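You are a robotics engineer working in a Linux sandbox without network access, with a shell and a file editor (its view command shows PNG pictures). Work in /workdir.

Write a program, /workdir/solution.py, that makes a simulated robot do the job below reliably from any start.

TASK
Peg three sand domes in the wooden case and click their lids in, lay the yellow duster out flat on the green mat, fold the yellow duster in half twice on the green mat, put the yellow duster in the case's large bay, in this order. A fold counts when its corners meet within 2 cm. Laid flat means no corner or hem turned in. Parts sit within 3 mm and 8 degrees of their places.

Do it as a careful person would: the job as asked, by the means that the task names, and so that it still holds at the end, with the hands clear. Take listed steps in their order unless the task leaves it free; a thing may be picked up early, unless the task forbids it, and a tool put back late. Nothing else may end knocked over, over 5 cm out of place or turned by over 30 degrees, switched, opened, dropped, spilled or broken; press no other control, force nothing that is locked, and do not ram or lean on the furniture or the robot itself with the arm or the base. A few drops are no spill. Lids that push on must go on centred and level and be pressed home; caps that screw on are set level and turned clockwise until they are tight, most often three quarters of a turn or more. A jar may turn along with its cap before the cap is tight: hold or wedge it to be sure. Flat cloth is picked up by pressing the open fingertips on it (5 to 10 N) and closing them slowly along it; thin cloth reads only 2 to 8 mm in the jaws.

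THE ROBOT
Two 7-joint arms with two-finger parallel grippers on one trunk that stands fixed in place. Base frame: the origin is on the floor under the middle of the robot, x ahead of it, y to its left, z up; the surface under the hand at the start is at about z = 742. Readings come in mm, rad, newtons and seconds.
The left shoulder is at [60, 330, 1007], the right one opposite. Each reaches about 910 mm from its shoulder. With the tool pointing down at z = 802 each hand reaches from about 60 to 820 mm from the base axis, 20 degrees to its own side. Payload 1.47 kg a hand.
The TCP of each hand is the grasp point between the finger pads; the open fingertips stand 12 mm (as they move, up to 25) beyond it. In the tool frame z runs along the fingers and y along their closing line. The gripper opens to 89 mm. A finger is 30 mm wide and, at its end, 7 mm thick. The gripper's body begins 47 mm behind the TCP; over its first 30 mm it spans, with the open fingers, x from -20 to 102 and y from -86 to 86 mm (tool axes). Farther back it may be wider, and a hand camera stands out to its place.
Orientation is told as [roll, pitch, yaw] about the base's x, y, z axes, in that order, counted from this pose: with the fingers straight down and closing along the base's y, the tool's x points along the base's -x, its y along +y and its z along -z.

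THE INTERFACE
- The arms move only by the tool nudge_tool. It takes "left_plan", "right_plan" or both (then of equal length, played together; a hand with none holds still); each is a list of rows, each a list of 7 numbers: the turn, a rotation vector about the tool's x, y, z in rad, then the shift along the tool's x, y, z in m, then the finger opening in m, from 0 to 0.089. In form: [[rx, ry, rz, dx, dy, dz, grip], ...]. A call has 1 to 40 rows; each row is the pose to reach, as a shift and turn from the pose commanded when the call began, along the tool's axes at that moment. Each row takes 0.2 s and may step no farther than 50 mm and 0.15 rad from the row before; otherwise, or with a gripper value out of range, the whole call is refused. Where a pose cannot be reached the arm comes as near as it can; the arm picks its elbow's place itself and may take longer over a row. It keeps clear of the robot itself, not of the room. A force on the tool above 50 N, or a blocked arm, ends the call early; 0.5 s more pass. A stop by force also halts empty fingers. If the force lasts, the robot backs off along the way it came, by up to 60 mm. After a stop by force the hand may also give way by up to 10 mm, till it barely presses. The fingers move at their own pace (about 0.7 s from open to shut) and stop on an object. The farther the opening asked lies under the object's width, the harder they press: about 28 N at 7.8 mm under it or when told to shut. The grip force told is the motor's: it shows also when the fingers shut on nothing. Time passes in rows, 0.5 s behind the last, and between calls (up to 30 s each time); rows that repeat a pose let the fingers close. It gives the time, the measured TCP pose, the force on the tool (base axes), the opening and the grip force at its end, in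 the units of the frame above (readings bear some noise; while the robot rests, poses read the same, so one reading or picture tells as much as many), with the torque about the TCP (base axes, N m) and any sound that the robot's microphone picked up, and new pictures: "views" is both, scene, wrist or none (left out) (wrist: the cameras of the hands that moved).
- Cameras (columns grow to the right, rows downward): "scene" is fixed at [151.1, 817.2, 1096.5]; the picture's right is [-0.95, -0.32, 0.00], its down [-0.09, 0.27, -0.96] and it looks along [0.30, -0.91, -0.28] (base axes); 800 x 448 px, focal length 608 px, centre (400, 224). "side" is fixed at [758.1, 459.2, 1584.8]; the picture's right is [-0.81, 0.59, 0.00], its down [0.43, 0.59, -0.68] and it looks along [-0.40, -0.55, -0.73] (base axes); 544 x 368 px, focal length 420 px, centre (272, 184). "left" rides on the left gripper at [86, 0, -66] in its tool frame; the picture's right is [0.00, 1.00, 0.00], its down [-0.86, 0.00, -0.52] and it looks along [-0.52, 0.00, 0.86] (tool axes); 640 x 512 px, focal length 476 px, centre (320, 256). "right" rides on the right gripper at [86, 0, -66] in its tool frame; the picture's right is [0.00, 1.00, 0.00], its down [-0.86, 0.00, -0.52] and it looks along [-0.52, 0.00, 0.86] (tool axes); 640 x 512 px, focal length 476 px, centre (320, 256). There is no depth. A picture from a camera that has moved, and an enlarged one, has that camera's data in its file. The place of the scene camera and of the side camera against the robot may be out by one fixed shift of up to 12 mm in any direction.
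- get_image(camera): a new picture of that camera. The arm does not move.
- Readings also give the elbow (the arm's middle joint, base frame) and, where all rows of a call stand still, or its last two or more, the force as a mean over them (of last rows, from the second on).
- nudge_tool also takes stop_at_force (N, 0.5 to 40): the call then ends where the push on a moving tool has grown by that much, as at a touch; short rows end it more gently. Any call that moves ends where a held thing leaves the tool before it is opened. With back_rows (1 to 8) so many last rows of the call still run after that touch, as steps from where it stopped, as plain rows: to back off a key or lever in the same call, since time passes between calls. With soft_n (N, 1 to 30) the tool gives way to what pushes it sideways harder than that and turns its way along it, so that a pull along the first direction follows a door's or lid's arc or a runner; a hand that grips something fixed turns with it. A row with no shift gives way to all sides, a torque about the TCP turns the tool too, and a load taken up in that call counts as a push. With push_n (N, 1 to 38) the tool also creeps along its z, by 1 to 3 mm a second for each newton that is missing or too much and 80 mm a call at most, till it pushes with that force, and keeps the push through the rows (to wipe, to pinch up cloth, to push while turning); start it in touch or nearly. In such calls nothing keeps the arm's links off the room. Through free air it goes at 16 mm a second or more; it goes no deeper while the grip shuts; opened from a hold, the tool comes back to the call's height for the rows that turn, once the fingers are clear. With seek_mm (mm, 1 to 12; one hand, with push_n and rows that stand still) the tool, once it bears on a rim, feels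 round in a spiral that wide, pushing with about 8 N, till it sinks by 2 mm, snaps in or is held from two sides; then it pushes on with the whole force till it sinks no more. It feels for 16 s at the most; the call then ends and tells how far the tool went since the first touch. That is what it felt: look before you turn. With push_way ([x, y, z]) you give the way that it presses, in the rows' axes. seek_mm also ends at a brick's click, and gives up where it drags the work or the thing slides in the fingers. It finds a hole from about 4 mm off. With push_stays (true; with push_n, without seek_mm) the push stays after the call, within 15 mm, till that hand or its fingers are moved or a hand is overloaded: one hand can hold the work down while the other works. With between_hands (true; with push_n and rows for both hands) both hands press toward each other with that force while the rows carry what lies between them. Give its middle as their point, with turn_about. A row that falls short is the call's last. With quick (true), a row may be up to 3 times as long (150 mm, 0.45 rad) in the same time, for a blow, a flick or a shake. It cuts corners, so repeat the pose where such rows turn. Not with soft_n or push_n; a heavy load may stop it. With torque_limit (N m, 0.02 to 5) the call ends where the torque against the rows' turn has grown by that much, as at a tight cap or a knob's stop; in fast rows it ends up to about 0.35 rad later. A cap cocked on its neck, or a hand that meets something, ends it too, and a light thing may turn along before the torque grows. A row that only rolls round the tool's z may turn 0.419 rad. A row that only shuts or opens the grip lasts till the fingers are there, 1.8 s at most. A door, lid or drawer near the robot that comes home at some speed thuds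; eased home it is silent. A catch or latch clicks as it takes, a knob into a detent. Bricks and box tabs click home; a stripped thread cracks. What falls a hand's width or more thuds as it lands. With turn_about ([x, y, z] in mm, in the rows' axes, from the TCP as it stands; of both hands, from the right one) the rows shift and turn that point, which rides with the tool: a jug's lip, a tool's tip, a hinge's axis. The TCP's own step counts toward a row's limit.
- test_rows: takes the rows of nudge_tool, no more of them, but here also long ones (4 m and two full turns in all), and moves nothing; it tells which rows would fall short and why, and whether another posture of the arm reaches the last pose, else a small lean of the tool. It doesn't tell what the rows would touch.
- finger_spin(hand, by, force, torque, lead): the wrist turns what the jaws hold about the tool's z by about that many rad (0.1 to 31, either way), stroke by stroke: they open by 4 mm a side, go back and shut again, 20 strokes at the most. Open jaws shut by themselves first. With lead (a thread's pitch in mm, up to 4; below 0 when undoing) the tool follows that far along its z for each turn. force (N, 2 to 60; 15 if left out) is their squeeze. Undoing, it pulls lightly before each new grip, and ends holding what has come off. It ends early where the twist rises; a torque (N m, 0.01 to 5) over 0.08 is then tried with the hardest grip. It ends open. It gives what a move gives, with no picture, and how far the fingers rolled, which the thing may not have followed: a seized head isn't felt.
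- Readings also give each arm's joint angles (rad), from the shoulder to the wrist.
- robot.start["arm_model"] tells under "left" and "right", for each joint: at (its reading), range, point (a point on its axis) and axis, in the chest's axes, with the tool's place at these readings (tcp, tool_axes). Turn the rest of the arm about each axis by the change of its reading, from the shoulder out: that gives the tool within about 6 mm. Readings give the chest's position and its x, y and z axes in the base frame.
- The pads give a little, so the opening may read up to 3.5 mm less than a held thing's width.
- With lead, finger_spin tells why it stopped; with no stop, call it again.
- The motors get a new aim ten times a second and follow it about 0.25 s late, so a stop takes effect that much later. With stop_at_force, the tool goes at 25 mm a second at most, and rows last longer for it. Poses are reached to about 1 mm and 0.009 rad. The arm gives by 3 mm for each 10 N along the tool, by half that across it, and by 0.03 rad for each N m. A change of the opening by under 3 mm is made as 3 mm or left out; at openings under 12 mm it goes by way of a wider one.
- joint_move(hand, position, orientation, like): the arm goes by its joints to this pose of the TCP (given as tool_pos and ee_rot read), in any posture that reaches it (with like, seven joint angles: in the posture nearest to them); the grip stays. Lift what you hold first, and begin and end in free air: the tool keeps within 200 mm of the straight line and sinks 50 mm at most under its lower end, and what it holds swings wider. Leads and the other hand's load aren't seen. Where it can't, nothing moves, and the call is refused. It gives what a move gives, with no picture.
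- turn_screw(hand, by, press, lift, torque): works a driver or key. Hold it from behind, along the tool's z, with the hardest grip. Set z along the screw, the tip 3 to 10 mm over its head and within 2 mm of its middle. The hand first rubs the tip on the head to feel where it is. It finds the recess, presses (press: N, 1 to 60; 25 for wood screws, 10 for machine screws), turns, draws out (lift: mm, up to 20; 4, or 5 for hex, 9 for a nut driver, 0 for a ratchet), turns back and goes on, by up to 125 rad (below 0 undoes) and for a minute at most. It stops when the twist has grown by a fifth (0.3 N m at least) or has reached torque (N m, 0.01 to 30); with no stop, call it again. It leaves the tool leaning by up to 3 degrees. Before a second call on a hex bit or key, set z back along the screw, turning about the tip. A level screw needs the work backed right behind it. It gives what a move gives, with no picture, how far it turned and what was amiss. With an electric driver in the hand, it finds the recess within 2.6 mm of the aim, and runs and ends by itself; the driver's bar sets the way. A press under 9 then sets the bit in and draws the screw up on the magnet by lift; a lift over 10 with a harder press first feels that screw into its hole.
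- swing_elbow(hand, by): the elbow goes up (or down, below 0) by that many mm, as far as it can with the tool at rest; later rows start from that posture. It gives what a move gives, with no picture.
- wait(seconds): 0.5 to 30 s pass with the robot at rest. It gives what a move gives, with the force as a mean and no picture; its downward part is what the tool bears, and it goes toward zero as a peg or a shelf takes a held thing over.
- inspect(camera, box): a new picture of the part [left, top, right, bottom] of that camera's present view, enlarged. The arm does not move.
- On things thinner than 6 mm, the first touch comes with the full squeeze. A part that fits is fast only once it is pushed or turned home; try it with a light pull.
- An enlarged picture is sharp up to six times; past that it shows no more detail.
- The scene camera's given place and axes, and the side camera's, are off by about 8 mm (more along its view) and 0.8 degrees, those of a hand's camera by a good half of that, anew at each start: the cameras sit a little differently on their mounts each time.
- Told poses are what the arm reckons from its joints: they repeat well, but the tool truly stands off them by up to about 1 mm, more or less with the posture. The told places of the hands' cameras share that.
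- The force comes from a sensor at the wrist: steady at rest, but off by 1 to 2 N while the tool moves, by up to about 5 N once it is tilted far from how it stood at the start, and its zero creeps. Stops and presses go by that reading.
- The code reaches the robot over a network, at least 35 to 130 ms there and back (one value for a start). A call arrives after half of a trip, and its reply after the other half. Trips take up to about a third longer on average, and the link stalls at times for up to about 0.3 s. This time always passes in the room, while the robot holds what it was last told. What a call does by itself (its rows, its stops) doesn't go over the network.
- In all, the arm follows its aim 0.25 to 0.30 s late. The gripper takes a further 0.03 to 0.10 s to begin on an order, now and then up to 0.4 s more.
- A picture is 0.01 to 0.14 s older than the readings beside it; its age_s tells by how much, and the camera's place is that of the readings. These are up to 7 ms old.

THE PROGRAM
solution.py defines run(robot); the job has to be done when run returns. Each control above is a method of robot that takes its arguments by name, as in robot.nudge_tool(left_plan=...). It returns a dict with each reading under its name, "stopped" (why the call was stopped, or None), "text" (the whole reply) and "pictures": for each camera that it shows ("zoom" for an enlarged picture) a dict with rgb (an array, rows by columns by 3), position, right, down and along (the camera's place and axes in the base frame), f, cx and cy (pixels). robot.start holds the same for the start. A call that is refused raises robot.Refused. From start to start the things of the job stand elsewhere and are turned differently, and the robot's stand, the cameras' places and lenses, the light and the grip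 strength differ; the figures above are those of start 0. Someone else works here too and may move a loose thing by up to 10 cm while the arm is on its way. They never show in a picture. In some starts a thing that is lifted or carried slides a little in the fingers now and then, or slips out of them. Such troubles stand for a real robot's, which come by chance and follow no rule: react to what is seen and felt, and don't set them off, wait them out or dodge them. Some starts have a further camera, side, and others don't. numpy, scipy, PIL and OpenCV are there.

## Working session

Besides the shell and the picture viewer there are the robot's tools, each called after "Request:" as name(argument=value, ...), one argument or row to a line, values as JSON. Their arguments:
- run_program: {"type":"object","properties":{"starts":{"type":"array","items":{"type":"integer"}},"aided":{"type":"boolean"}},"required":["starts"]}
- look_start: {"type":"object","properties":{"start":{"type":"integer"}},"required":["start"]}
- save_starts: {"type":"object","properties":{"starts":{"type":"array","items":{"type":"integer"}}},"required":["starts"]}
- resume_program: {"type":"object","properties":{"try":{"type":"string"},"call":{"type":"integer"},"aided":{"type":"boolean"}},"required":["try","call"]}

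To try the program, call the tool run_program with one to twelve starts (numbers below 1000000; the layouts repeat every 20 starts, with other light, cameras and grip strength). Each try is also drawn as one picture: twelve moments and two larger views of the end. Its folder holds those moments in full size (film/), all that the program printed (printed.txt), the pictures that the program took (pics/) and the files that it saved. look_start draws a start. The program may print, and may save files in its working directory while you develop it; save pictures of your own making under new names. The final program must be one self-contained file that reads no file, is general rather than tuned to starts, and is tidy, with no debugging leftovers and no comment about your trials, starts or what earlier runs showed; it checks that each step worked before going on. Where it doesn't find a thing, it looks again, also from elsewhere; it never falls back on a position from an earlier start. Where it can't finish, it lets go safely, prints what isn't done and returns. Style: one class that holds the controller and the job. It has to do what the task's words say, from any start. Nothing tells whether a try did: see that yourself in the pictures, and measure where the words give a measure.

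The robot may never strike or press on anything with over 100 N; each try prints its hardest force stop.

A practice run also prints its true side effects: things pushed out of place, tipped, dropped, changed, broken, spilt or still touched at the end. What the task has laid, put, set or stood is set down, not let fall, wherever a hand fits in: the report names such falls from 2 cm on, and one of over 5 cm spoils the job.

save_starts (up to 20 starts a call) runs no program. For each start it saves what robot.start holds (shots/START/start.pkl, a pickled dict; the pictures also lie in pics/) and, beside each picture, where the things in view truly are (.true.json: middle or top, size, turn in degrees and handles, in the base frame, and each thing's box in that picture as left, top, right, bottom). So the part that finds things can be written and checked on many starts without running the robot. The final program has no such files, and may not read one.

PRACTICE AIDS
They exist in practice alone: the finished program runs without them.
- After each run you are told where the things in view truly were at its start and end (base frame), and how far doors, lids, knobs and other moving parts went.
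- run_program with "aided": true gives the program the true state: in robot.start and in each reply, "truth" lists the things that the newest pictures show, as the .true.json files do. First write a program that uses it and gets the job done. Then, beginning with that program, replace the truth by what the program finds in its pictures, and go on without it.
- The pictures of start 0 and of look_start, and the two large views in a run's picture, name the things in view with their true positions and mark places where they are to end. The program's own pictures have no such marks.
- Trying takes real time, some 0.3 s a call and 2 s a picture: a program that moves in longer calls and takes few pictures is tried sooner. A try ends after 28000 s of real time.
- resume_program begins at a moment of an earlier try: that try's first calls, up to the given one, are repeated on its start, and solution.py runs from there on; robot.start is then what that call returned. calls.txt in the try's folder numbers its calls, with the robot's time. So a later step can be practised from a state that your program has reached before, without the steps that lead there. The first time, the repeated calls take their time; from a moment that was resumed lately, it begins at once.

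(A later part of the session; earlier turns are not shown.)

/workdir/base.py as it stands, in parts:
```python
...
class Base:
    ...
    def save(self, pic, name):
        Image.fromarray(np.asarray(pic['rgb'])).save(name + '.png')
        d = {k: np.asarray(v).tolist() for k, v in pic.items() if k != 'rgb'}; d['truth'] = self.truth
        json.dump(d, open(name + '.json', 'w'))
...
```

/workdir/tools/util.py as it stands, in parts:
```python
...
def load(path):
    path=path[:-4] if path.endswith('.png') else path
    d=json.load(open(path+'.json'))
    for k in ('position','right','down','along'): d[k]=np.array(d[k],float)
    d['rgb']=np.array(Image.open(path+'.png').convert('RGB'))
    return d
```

View /workdir/tmp/a.png

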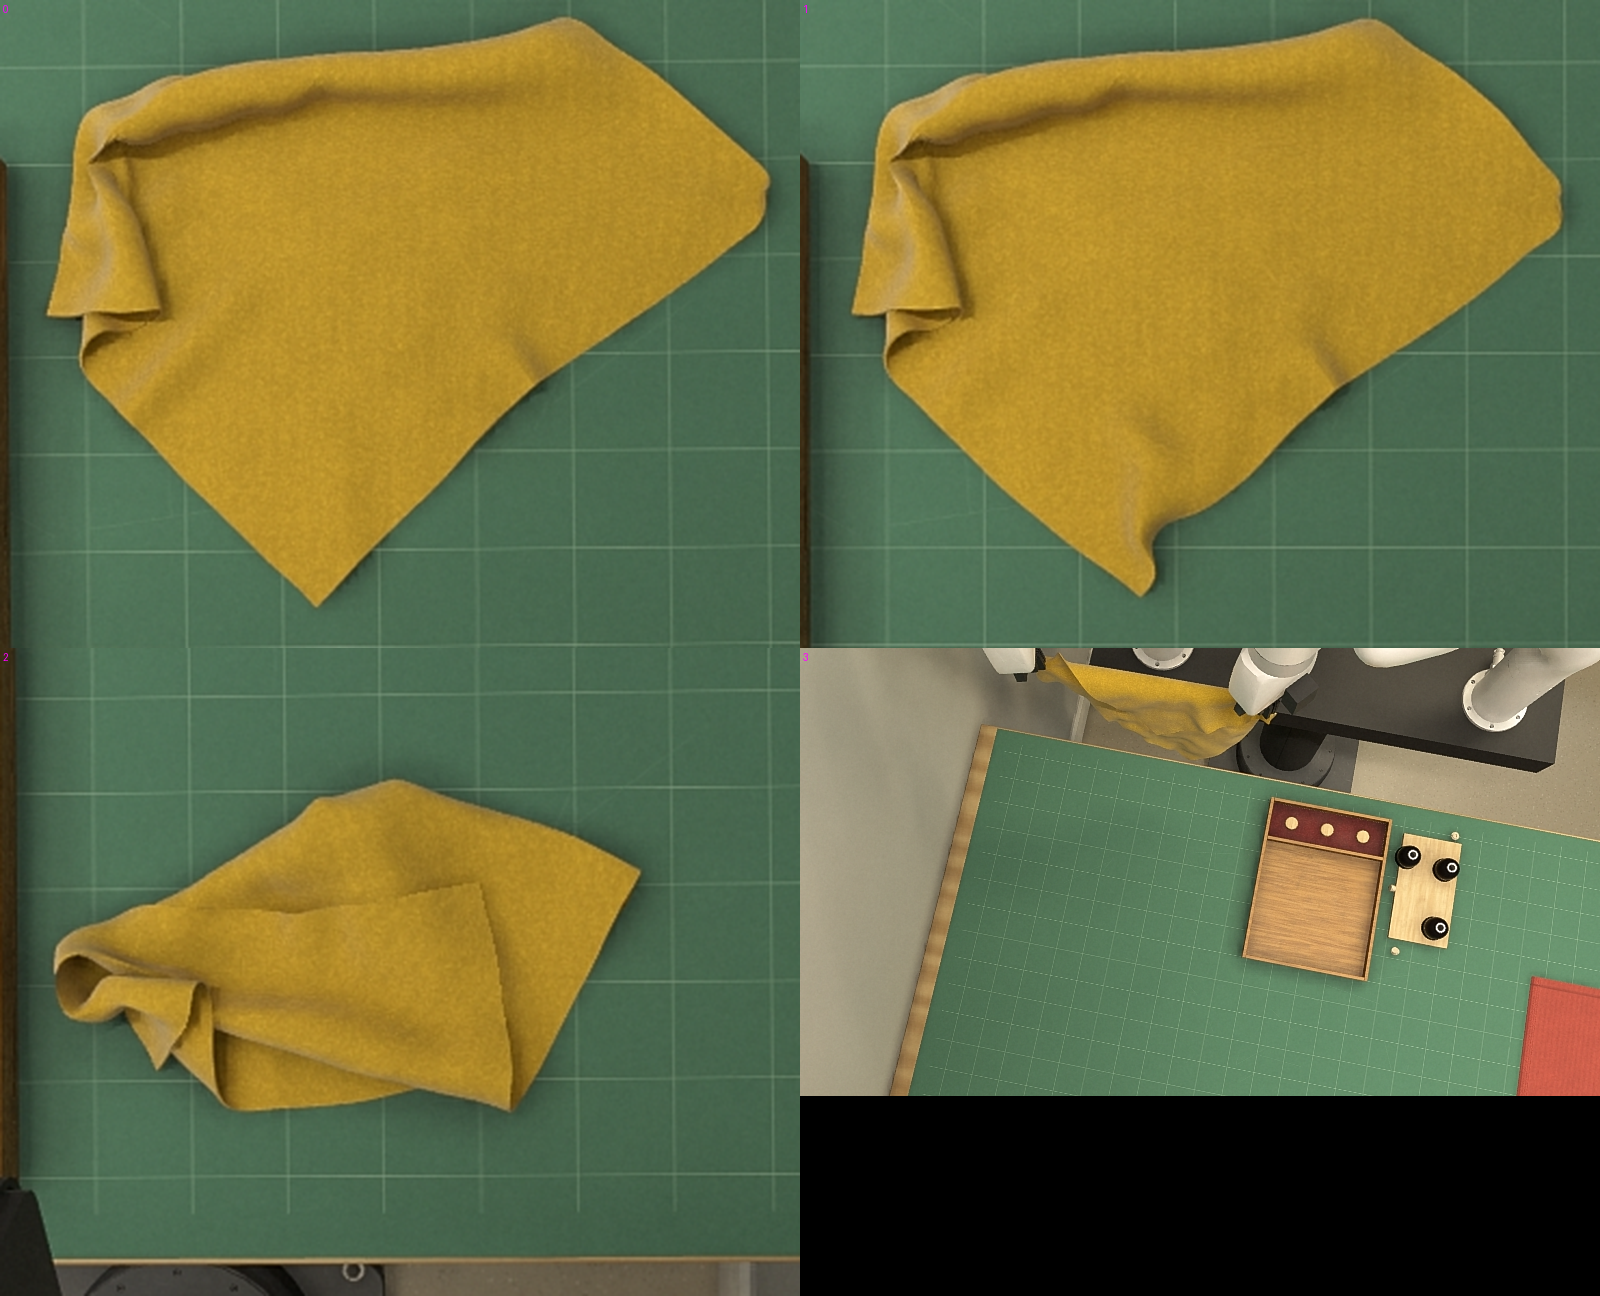

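```bash
mkdir -p /workdir/src && cd /workdir/src && cat > a_head.py <<'E'
"""Pegs three domes in the case, clicks their lids in, then flattens, folds and stows the duster.

Lengths are in mm and angles in rad, in the base frame. A hand's attitude is (yaw, lean x, lean y):
the fingers point from straight down towards (lean x, lean y) by that vector's length.
"""
import itertools
import json, time  #dbg
from types import SimpleNamespace

import cv2
import numpy as np
from PIL import Image  #dbg
from scipy.optimize import least_squares
from scipy.spatial.transform import Rotation

HANDS = ('left', 'right')
TABLE = 742.0
DOWN = np.diag([-1.0, 1.0, -1.0])
UP = np.array([0.0, 0.0, 1.0])
CAMERA, CAMERA_TILT = np.array([86.0, 0.0, -66.0]), 0.544
FINGERTIP = np.array([0.0, 0.0, 25.0])
UPPER_ARM, FOREARM = 297.7, 351.2
# Balls that enclose a hand (tool axes), and the radii of those along its arm from the wrist back.
HAND_BALLS = np.array([[0, 0, 5, 22], [0, 0, -60, 48], [80, 0, -70, 34], [0, 0, -125, 48], [0, 0, -190, 50],
                       [0, 0, -247, 62]], float)
RADII = np.r_[HAND_BALLS[:, 3], 75, 60, 65, 90, 65]
HAND_EDGES = np.array([[102, 28, -47], [102, -28, -47], [104, 0, -80], [-20, 62, -47], [-20, -62, -47],
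                       [20, 62, -47], [20, -62, -47], [-45, 0, -95]], float)
LEANS = np.array([v for v in itertools.product(np.arange(-20, 21) * 0.05, repeat=2) if np.hypot(*v) < 1.03])

CASE_HALF = np.array([152.0, 115.0])
BAY_OFFSET, BAY_HALF, CASE_FLOOR, CASE_TOP = 37.0, 109.0, 748.0, 766.0


class Trouble(Exception):
    """A step did not go as planned."""


def unit(v):
    v = np.asarray(v, float)
    return v / np.maximum(np.linalg.norm(v, axis=-1, keepdims=True), 1e-9)


def norm(v):
    return np.linalg.norm(v, axis=-1)


def wrap(angle, period=2 * np.pi):
    return (angle + period / 2) % period - period / 2


def heading(angle):
    return np.array([np.cos(angle), np.sin(angle)])


def bearing(v):
    return np.arctan2(v[..., 1], v[..., 0])


def perp(v):
    return np.array([-v[1], v[0]])


def cross(a, b):
    return a[..., 0] * b[..., 1] - a[..., 1] * b[..., 0]


def at(xy, z):
    return np.array([xy[0], xy[1], z], float)


def axes_of(attitude):
    """The tool's axes (columns) for one attitude or an array of them."""
    o = np.asarray(attitude, float)
    zero = np.zeros_like(o[..., 0])
    lean = Rotation.from_rotvec(np.stack([o[..., 2], -o[..., 1], zero], -1))
    return (lean * Rotation.from_rotvec(np.stack([zero, zero, o[..., 0]], -1))).as_matrix() @ DOWN


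def attitude_of(axes, yaw_near):
    lean = unit(axes[:2, 2]) * np.arccos(np.clip(-axes[2, 2], -1, 1))
    upright = Rotation.from_rotvec([-lean[1], lean[0], 0]).as_matrix() @ axes
    return np.array([yaw_near + wrap(bearing(-upright[:2, 0]) - yaw_near), *lean])


def angle_between(axes_a, axes_b):
    return Rotation.from_matrix(axes_a.T @ axes_b).magnitude()


def project(pic, points):
    d = np.asarray(points, float) - pic['position']
    depth = np.maximum(d @ pic['along'], 1e-3)
    return np.stack([pic['cx'] + pic['f'] * (d @ pic['right']) / depth,
                     pic['cy'] + pic['f'] * (d @ pic['down']) / depth], -1)


def rays(pic, pixels):
    uv = np.asarray(pixels, float)
    return pic['along'] + ((uv[..., :1] - pic['cx']) * pic['right'] + (uv[..., 1:] - pic['cy']) * pic['down']) / pic['f']


def on_plane(pic, pixels, z):
    d = rays(pic, pixels)
    return pic['position'] + d * (z - pic['position'][2]) / d[..., 2:]


class Job:
    """The controller of both arms and the job that it does."""

E
cat > b_motion.py <<'E'
    def __init__(self, robot):
        self.robot = robot
        self.reply = robot.start
        chest = np.array(self.reply['chest position'] if 'chest position' in self.reply else [0, 0, 1007], float)
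        self.shoulder = {h: chest + self.reply['arm_model'][h]['point'][0] for h in HANDS}
        self.place, self.attitude, self.grip = {}, {}, {}
        for h in HANDS:
            self.attitude[h] = np.array([self.easy_yaw(h, self.read(h, 'tool_pos')) - self.read(h, 'joint angles')[6], 0, 0])
            self.sync(h)
            self.grip[h] = 0.0 if self.read(h, 'finger_force') > 3 else min(89.0, float(self.read(h, 'width')))
        self.wall = self.shoulder['right'][1] - 160
        self.case = None
        self.side = 320.0
        self.truth, self.shots, self.t0 = robot.start.get('truth'), 0, time.time()  #dbg

    # ------------------------------------------------------------------ the arms' geometry

    def read(self, hand, name):
        return np.array(self.reply[f'{hand}_{name}'], float)

    def easy_yaw(self, hand, place):
        """The yaw that leaves the last joint in the middle of its range."""
        return bearing(np.asarray(place)[:2] - self.shoulder[hand][:2]) - np.pi

    def arm(self, hand, places, attitudes):
        """Where the arm lies for an array of tool poses, with its elbow up."""
        shoulder, axes = self.shoulder[hand], axes_of(attitudes)
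        z = axes[..., 2]
        hand_balls = places[:, None] + HAND_BALLS[:, :3] @ axes.transpose(0, 2, 1)
        flange = hand_balls[:, -1]
        offset = unit((flange - shoulder) * [1, 1, 0])
        for _ in range(3):
            offset = unit(offset - z * (offset * z).sum(1, keepdims=True))
            wrist = flange - 76 * offset
            span, out = norm(wrist - shoulder), unit((wrist - shoulder) * [1, 1, 0])
            rise = np.arcsin((wrist - shoulder)[:, 2] / span) + np.arccos(
                np.clip((UPPER_ARM ** 2 + span ** 2 - FOREARM ** 2) / (2 * UPPER_ARM * span), -1, 1))
            elbow = shoulder + UPPER_ARM * (out * np.cos(rise)[:, None] + UP * np.sin(rise)[:, None])
            dip = np.arctan2((wrist - elbow)[:, 2], ((wrist - elbow) * out).sum(1)) - 0.222
            forearm = out * np.cos(dip)[:, None] + UP * np.sin(dip)[:, None]
            bend = np.arctan2((z * out).sum(1) * np.sin(dip) - z[:, 2] * np.cos(dip), (z * forearm).sum(1))
            offset = np.where(bend[:, None] > 0.15, forearm, out)
        offset = unit(flange - wrist)
        guess = bearing(places - shoulder) - np.pi - attitudes[:, 0]
        roll = guess + wrap(np.arctan2(-(offset * axes[..., 1]).sum(1), (offset * axes[..., 0]).sum(1)) - guess)
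        links = [wrist, (2 * wrist + elbow) / 3, (wrist + 2 * elbow) / 3, elbow, (elbow + shoulder) / 2]
        return SimpleNamespace(axes=axes, balls=np.concatenate([hand_balls, np.stack(links, 1)], 1), wrist=wrist,
                               elbow=elbow, out=out, span=span, bend=bend, roll=roll)

    def wall_shortfall(self, hand, arm):
        """By how much the arm comes too near the wall beside the table."""
        ahead = ((arm.elbow - self.shoulder[hand]) * arm.out).sum(1)
        swung = self.shoulder[hand][1] + 0.6 * np.minimum(ahead - 52, 0) + 52 * arm.out[:, 1]
        nearest = np.min([(arm.balls[:, :6, 1] - RADII[:6]).min(1) - 25, arm.wrist[:, 1] - 152,
                          np.minimum(arm.elbow[:, 1], swung) - 152], 0)
        return np.maximum(self.wall - nearest, 0)

    def misfit(self, hand, places, attitudes):
        """Zero for tool poses that the arm reaches clear of the room, else about the mm that it lacks."""
        arm = self.arm(hand, places, attitudes)
        edges = places[:, None] + HAND_EDGES @ arm.axes.transpose(0, 2, 1)
        lacks = [arm.span - 625, 190 - arm.span, 100 * (0.25 - arm.bend), 100 * (abs(arm.roll) - 2.8),
                 (self.ground(edges[..., :2], 15) + 8 - edges[..., 2]).max(1)]
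        return np.maximum(lacks, 0).sum(0) + self.wall_shortfall(hand, arm)

    def ground(self, xy, margin):
        """The height of what stands at these places: the mat, the case's rim or its domes."""
        if self.case is None:
            return np.full(xy.shape[:-1], TABLE)
        local = self.in_case(xy)
        inside = (abs(local) < CASE_HALF + margin).all(-1)
        domes = (abs(local - [-112, 0]) < np.array([21, 91]) + margin).all(-1)
        return np.where(domes, 792.0, np.where(inside, CASE_TOP, TABLE))

    def in_case(self, xy):
        ahead = heading(self.case[2])
        return (np.asarray(xy) - self.case[:2]) @ np.stack([ahead, perp(ahead)], 1)

    def from_case(self, x, y):
        ahead = heading(self.case[2])
        return self.case[:2] + x * ahead + y * perp(ahead)

    def best_pose(self, hand, tip, yaw, lean=(0, 0), leans=LEANS):
        """The pose with the fingertips' lowest edge at tip that fits and leans most nearly as asked."""
        for options in (np.array([lean], float), leans):
            attitudes = np.c_[np.full(len(options), yaw), options]
            axes = axes_of(attitudes)
            places = tip - axes @ FINGERTIP + UP * (15 * abs(axes[:, 2, :1]) + 5 * abs(axes[:, 2, 1:2]))
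            lack = self.misfit(hand, places, attitudes)
            cost = norm(options - lean) + 0.1 * lack
            k = np.argmin(cost)
            if lack[k] == 0:
                break
        return SimpleNamespace(place=places[k], attitude=attitudes[k], lack=lack[k], cost=cost[k])

    def arms_gap(self, left, right):
        a, b = (self.arm(h, p.place[None], p.attitude[None]).balls[0] for h, p in zip(HANDS, (left, right)))
        return (norm(a[:, None] - b) - RADII[:, None] - RADII).min()

    # ------------------------------------------------------------------ motion

    def sync(self, hand):
        self.place[hand] = self.read(hand, 'tool_pos')
        self.attitude[hand] = attitude_of(self.tool_axes(hand), self.attitude[hand][0])

    def tool_axes(self, hand):
        return Rotation.from_euler('xyz', self.read(hand, 'ee_rot')).as_matrix() @ DOWN

    def fingertip(self, hand):
        return self.place[hand] + axes_of(self.attitude[hand]) @ FINGERTIP

    def play(self, ways, step=45.0, hold=0, **options):
        """Takes the hands through their waypoints (place, attitude, opening; None keeps a value) together."""
        turn = 0.13
        if options.get('quick'):
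            step, turn = 90.0, 0.33
        now = {h: (self.place[h], self.attitude[h], self.grip[h]) for h in ways}
        poses = {h: [] for h in ways}
        for points in zip(*ways.values()):
            goal = {h: [old if new is None else np.array(new, float) for old, new in zip(now[h], point)]
                    for h, point in zip(ways, points)}
            rows = max(1, *(int(np.ceil(max(norm(goal[h][0] - now[h][0]) / step,
                                            1.08 * norm(goal[h][1] - now[h][1]) / turn))) for h in ways))
            for h, s in itertools.product(ways, np.arange(1, rows + 1) / rows):
                poses[h].append((now[h][0] + s * (goal[h][0] - now[h][0]), now[h][1] + s * (goal[h][1] - now[h][1]),
                                 float(goal[h][2])))
            now = goal
        for h in ways:
            poses[h] += poses[h][-1:] * hold
        for first in range(0, max(map(len, poses.values())), 40):
            self.nudge({h: poses[h][first:first + 40] for h in ways}, options)
            if self.reply['stopped']:
                if 'stop_at_force' in options:
                    return
                raise Trouble(self.reply['stopped'])

    def nudge(self, poses, options):
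        plans = {}
        for h, rows in poses.items():
            back = axes_of(self.attitude[h]).T
            plans[h + '_plan'] = [[*map(float, Rotation.from_matrix(back @ axes_of(o)).as_rotvec()),
                                   *map(float, back @ (p - self.place[h]) / 1000), g / 1000] for p, o, g in rows]
        self.reply = self.robot.nudge_tool(**plans, **options)
        self.watch()  #dbg
        worst = 0
        for h, rows in poses.items():
            self.place[h], self.attitude[h], self.grip[h] = rows[-1]
            off = norm(self.place[h] - self.read(h, 'tool_pos'))
            turned = angle_between(axes_of(self.attitude[h]), self.tool_axes(h))
            felt = self.reply['stopped'] or 'push_n' in options
            if felt or off > 1.5 or turned > 0.02:
                if not felt and (off > 6 or turned > 0.03): self.log('short', h, round(off, 1), round(turned, 3), self.notes())  #dbg
                self.sync(h)
            worst = max(worst, 0 if felt else off + 100 * turned)
        if worst > 30:
            raise Trouble('a hand fell short of its aim')

    def shift(self, hands, by, grip=None, **options):
        self.play({h: [(self.place[h] + by, None, grip)] for h in hands}, **options)

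    def travel(self, goals, height=0.0):
        """Brings hands to (place, attitude, opening) through free air, no lower than height on the way."""
        ways = {}
        for h, (place, attitude, grip) in goals.items():
            start, end = (at(p, max(p[2], height)) for p in (self.place[h], place))
            ways[h] = [(start, None, None)]
            for s in (1 / 3, 2 / 3):
                p, o = start + s * (end - start), self.attitude[h] + s * (attitude - self.attitude[h])
                pose = self.best_pose(h, p + axes_of(o) @ FINGERTIP, o[0], o[1:])
                aside = self.wall_shortfall(h, self.arm(h, pose.place[None], pose.attitude[None]))[0]
                ways[h].append((pose.place + [0, aside, 0], pose.attitude, grip))
            ways[h] += [(end, attitude, grip)]
        if any(place[2] < height for place, _, _ in goals.values()):
            for h in goals:
                ways[h].append(goals[h])
        if all(self.place[h][2] >= height for h in goals):
            ways = {h: way[1:] for h, way in ways.items()}
        self.play(ways, quick=True, hold=1)

    def posture(self, hand, place, attitude):
        """Goes to a pose by the joints, ending with the elbow up and the shoulder half turned."""
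        arm = self.arm(hand, place[None], attitude[None])
        way = bearing(arm.out[0])
        like = [way / 2 + 0.1, 0.0, way / 2 - 0.1, 2.0, 0.0, 1.2, arm.roll[0]]
        angles = Rotation.from_matrix(axes_of(attitude) @ DOWN).as_euler('xyz')
        self.reply = self.robot.joint_move(hand=hand, position=place.tolist(), orientation=angles.tolist(),
                                           like=[float(q) for q in like])
        self.watch()  #dbg
        self.attitude[hand] = np.array([self.easy_yaw(hand, self.read(hand, 'tool_pos'))
                                        - self.read(hand, 'joint angles')[6], 0, 0])
        self.sync(hand)
        if self.reply['stopped']:
            raise Trouble(self.reply['stopped'])

    def camera_pose(self, camera_place, yaw, tilt=0.0):
        """The tool pose that puts its camera there, looking down and by tilt away from the tool's camera side."""
        attitude = np.array([yaw, *((tilt - CAMERA_TILT) * heading(yaw))])
        return camera_place - axes_of(attitude) @ CAMERA, attitude

    def picture(self, camera, name=None):
        reply = self.robot.get_image(camera=camera)
        pic = {k: np.asarray(v) if k == 'rgb' else np.asarray(v, float) for k, v in reply['pictures'][camera].items()
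               if k in ('rgb', 'position', 'right', 'down', 'along', 'f', 'cx', 'cy')}
        self.truth = reply.get('truth', self.truth)  #dbg
        if name: self.keep(pic, name + '_' + camera)  #dbg
        return pic

E
cat > z_debug.py <<'E'
    def log(self, *a):
        print('%6.1f' % self.reply['t'], *a)
    def notes(self):
        return [l[:200] for l in self.reply['text'].split('\n') if not l.startswith(('left_', 'right_', 'chest', 't:', 'truth', 'stops so', 'hardest'))]
    def say(self, tag, hands):
        self.log(tag, ' | '.join('%s %s o%s F%s w%s ff%s' % (h[0], self.read(h, 'tool_pos').tolist(), np.round(self.attitude[h], 2).tolist(), self.read(h, 'wrist_force').tolist(), self.read(h, 'width'), self.read(h, 'finger_force')) for h in hands), *self.notes())
    def watch(self):
        r = self.reply
        with open('track.txt', 'a') as f:
            f.write(json.dumps({k: (np.asarray(v).tolist() if k != 'text' else [l for l in v.split('\n') if not l.startswith(('left_', 'right_', 'chest', 't:', 'truth'))]) for k, v in r.items() if k not in ('pictures', 'truth')}) + '\n')
        if r['stopped']: self.log('STOPPED', r['stopped'], self.notes())
        if self.read('right', 'elbow')[1] < self.wall + 140: self.log('ELBOW', self.read('right', 'elbow'), self.read('right', 'joint angles'))
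    def keep(self, pic, name):
        self.shots += 1
        name = 'p%02d_%s' % (self.shots, name)
        Image.fromarray(np.asarray(pic['rgb'])).save(name + '.png')
        d = {k: np.asarray(v).tolist() for k, v in pic.items() if k != 'rgb'}; d['truth'] = self.truth
        json.dump(d, open(name + '.json', 'w'))
    def thing(self, name):
        found = [t for t in self.truth or [] if t['name'] == name]
        return found[0] if found else None
    def cloth_truth(self):
        d = self.thing('yellow duster')
        if d:
            c = np.array(d['own_corners'])
            self.log('  TRUE corners', np.round(c).astype(int).tolist(), 'open', d['lies_open'], 'top', d['top_z'], 'dist', [int(norm(c[i] - c[j])) for i, j in ((0, 1), (1, 2), (2, 3), (3, 0), (0, 2), (1, 3))])

E
cd /workdir; python3 - <<'E'
import pickle
S=pickle.load(open('shots/0/start.pkl','rb')); print([k for k in S]); print(S['pictures']['left'].keys()); print(S['arm_model']['left']['point'][0], S.get('chest position'), S['arm_model'].keys())
E
```

```text
['stopped', 'text', 't', 'left_tool_pos', 'left_ee_rot', 'left_wrist_force', 'left_wrist_torque', 'left_width', 'left_finger_force', 'left_joint angles', 'left_elbow', 'right_tool_pos', 'right_ee_rot', 'right_wrist_force', 'right_wrist_torque', 'right_width', 'right_finger_force', 'right_joint angles', 'right_elbow', 'chest position', 'chest axes', 'pictures', 'arm_model']
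dict_keys(['position', 'right', 'down', 'along', 'f', 'cx', 'cy', 'age_s', 'rgb'])
[60.0, 330.0, 0.0] [-0.1, -0.1, 1006.9] dict_keys(['left', 'right'])
```

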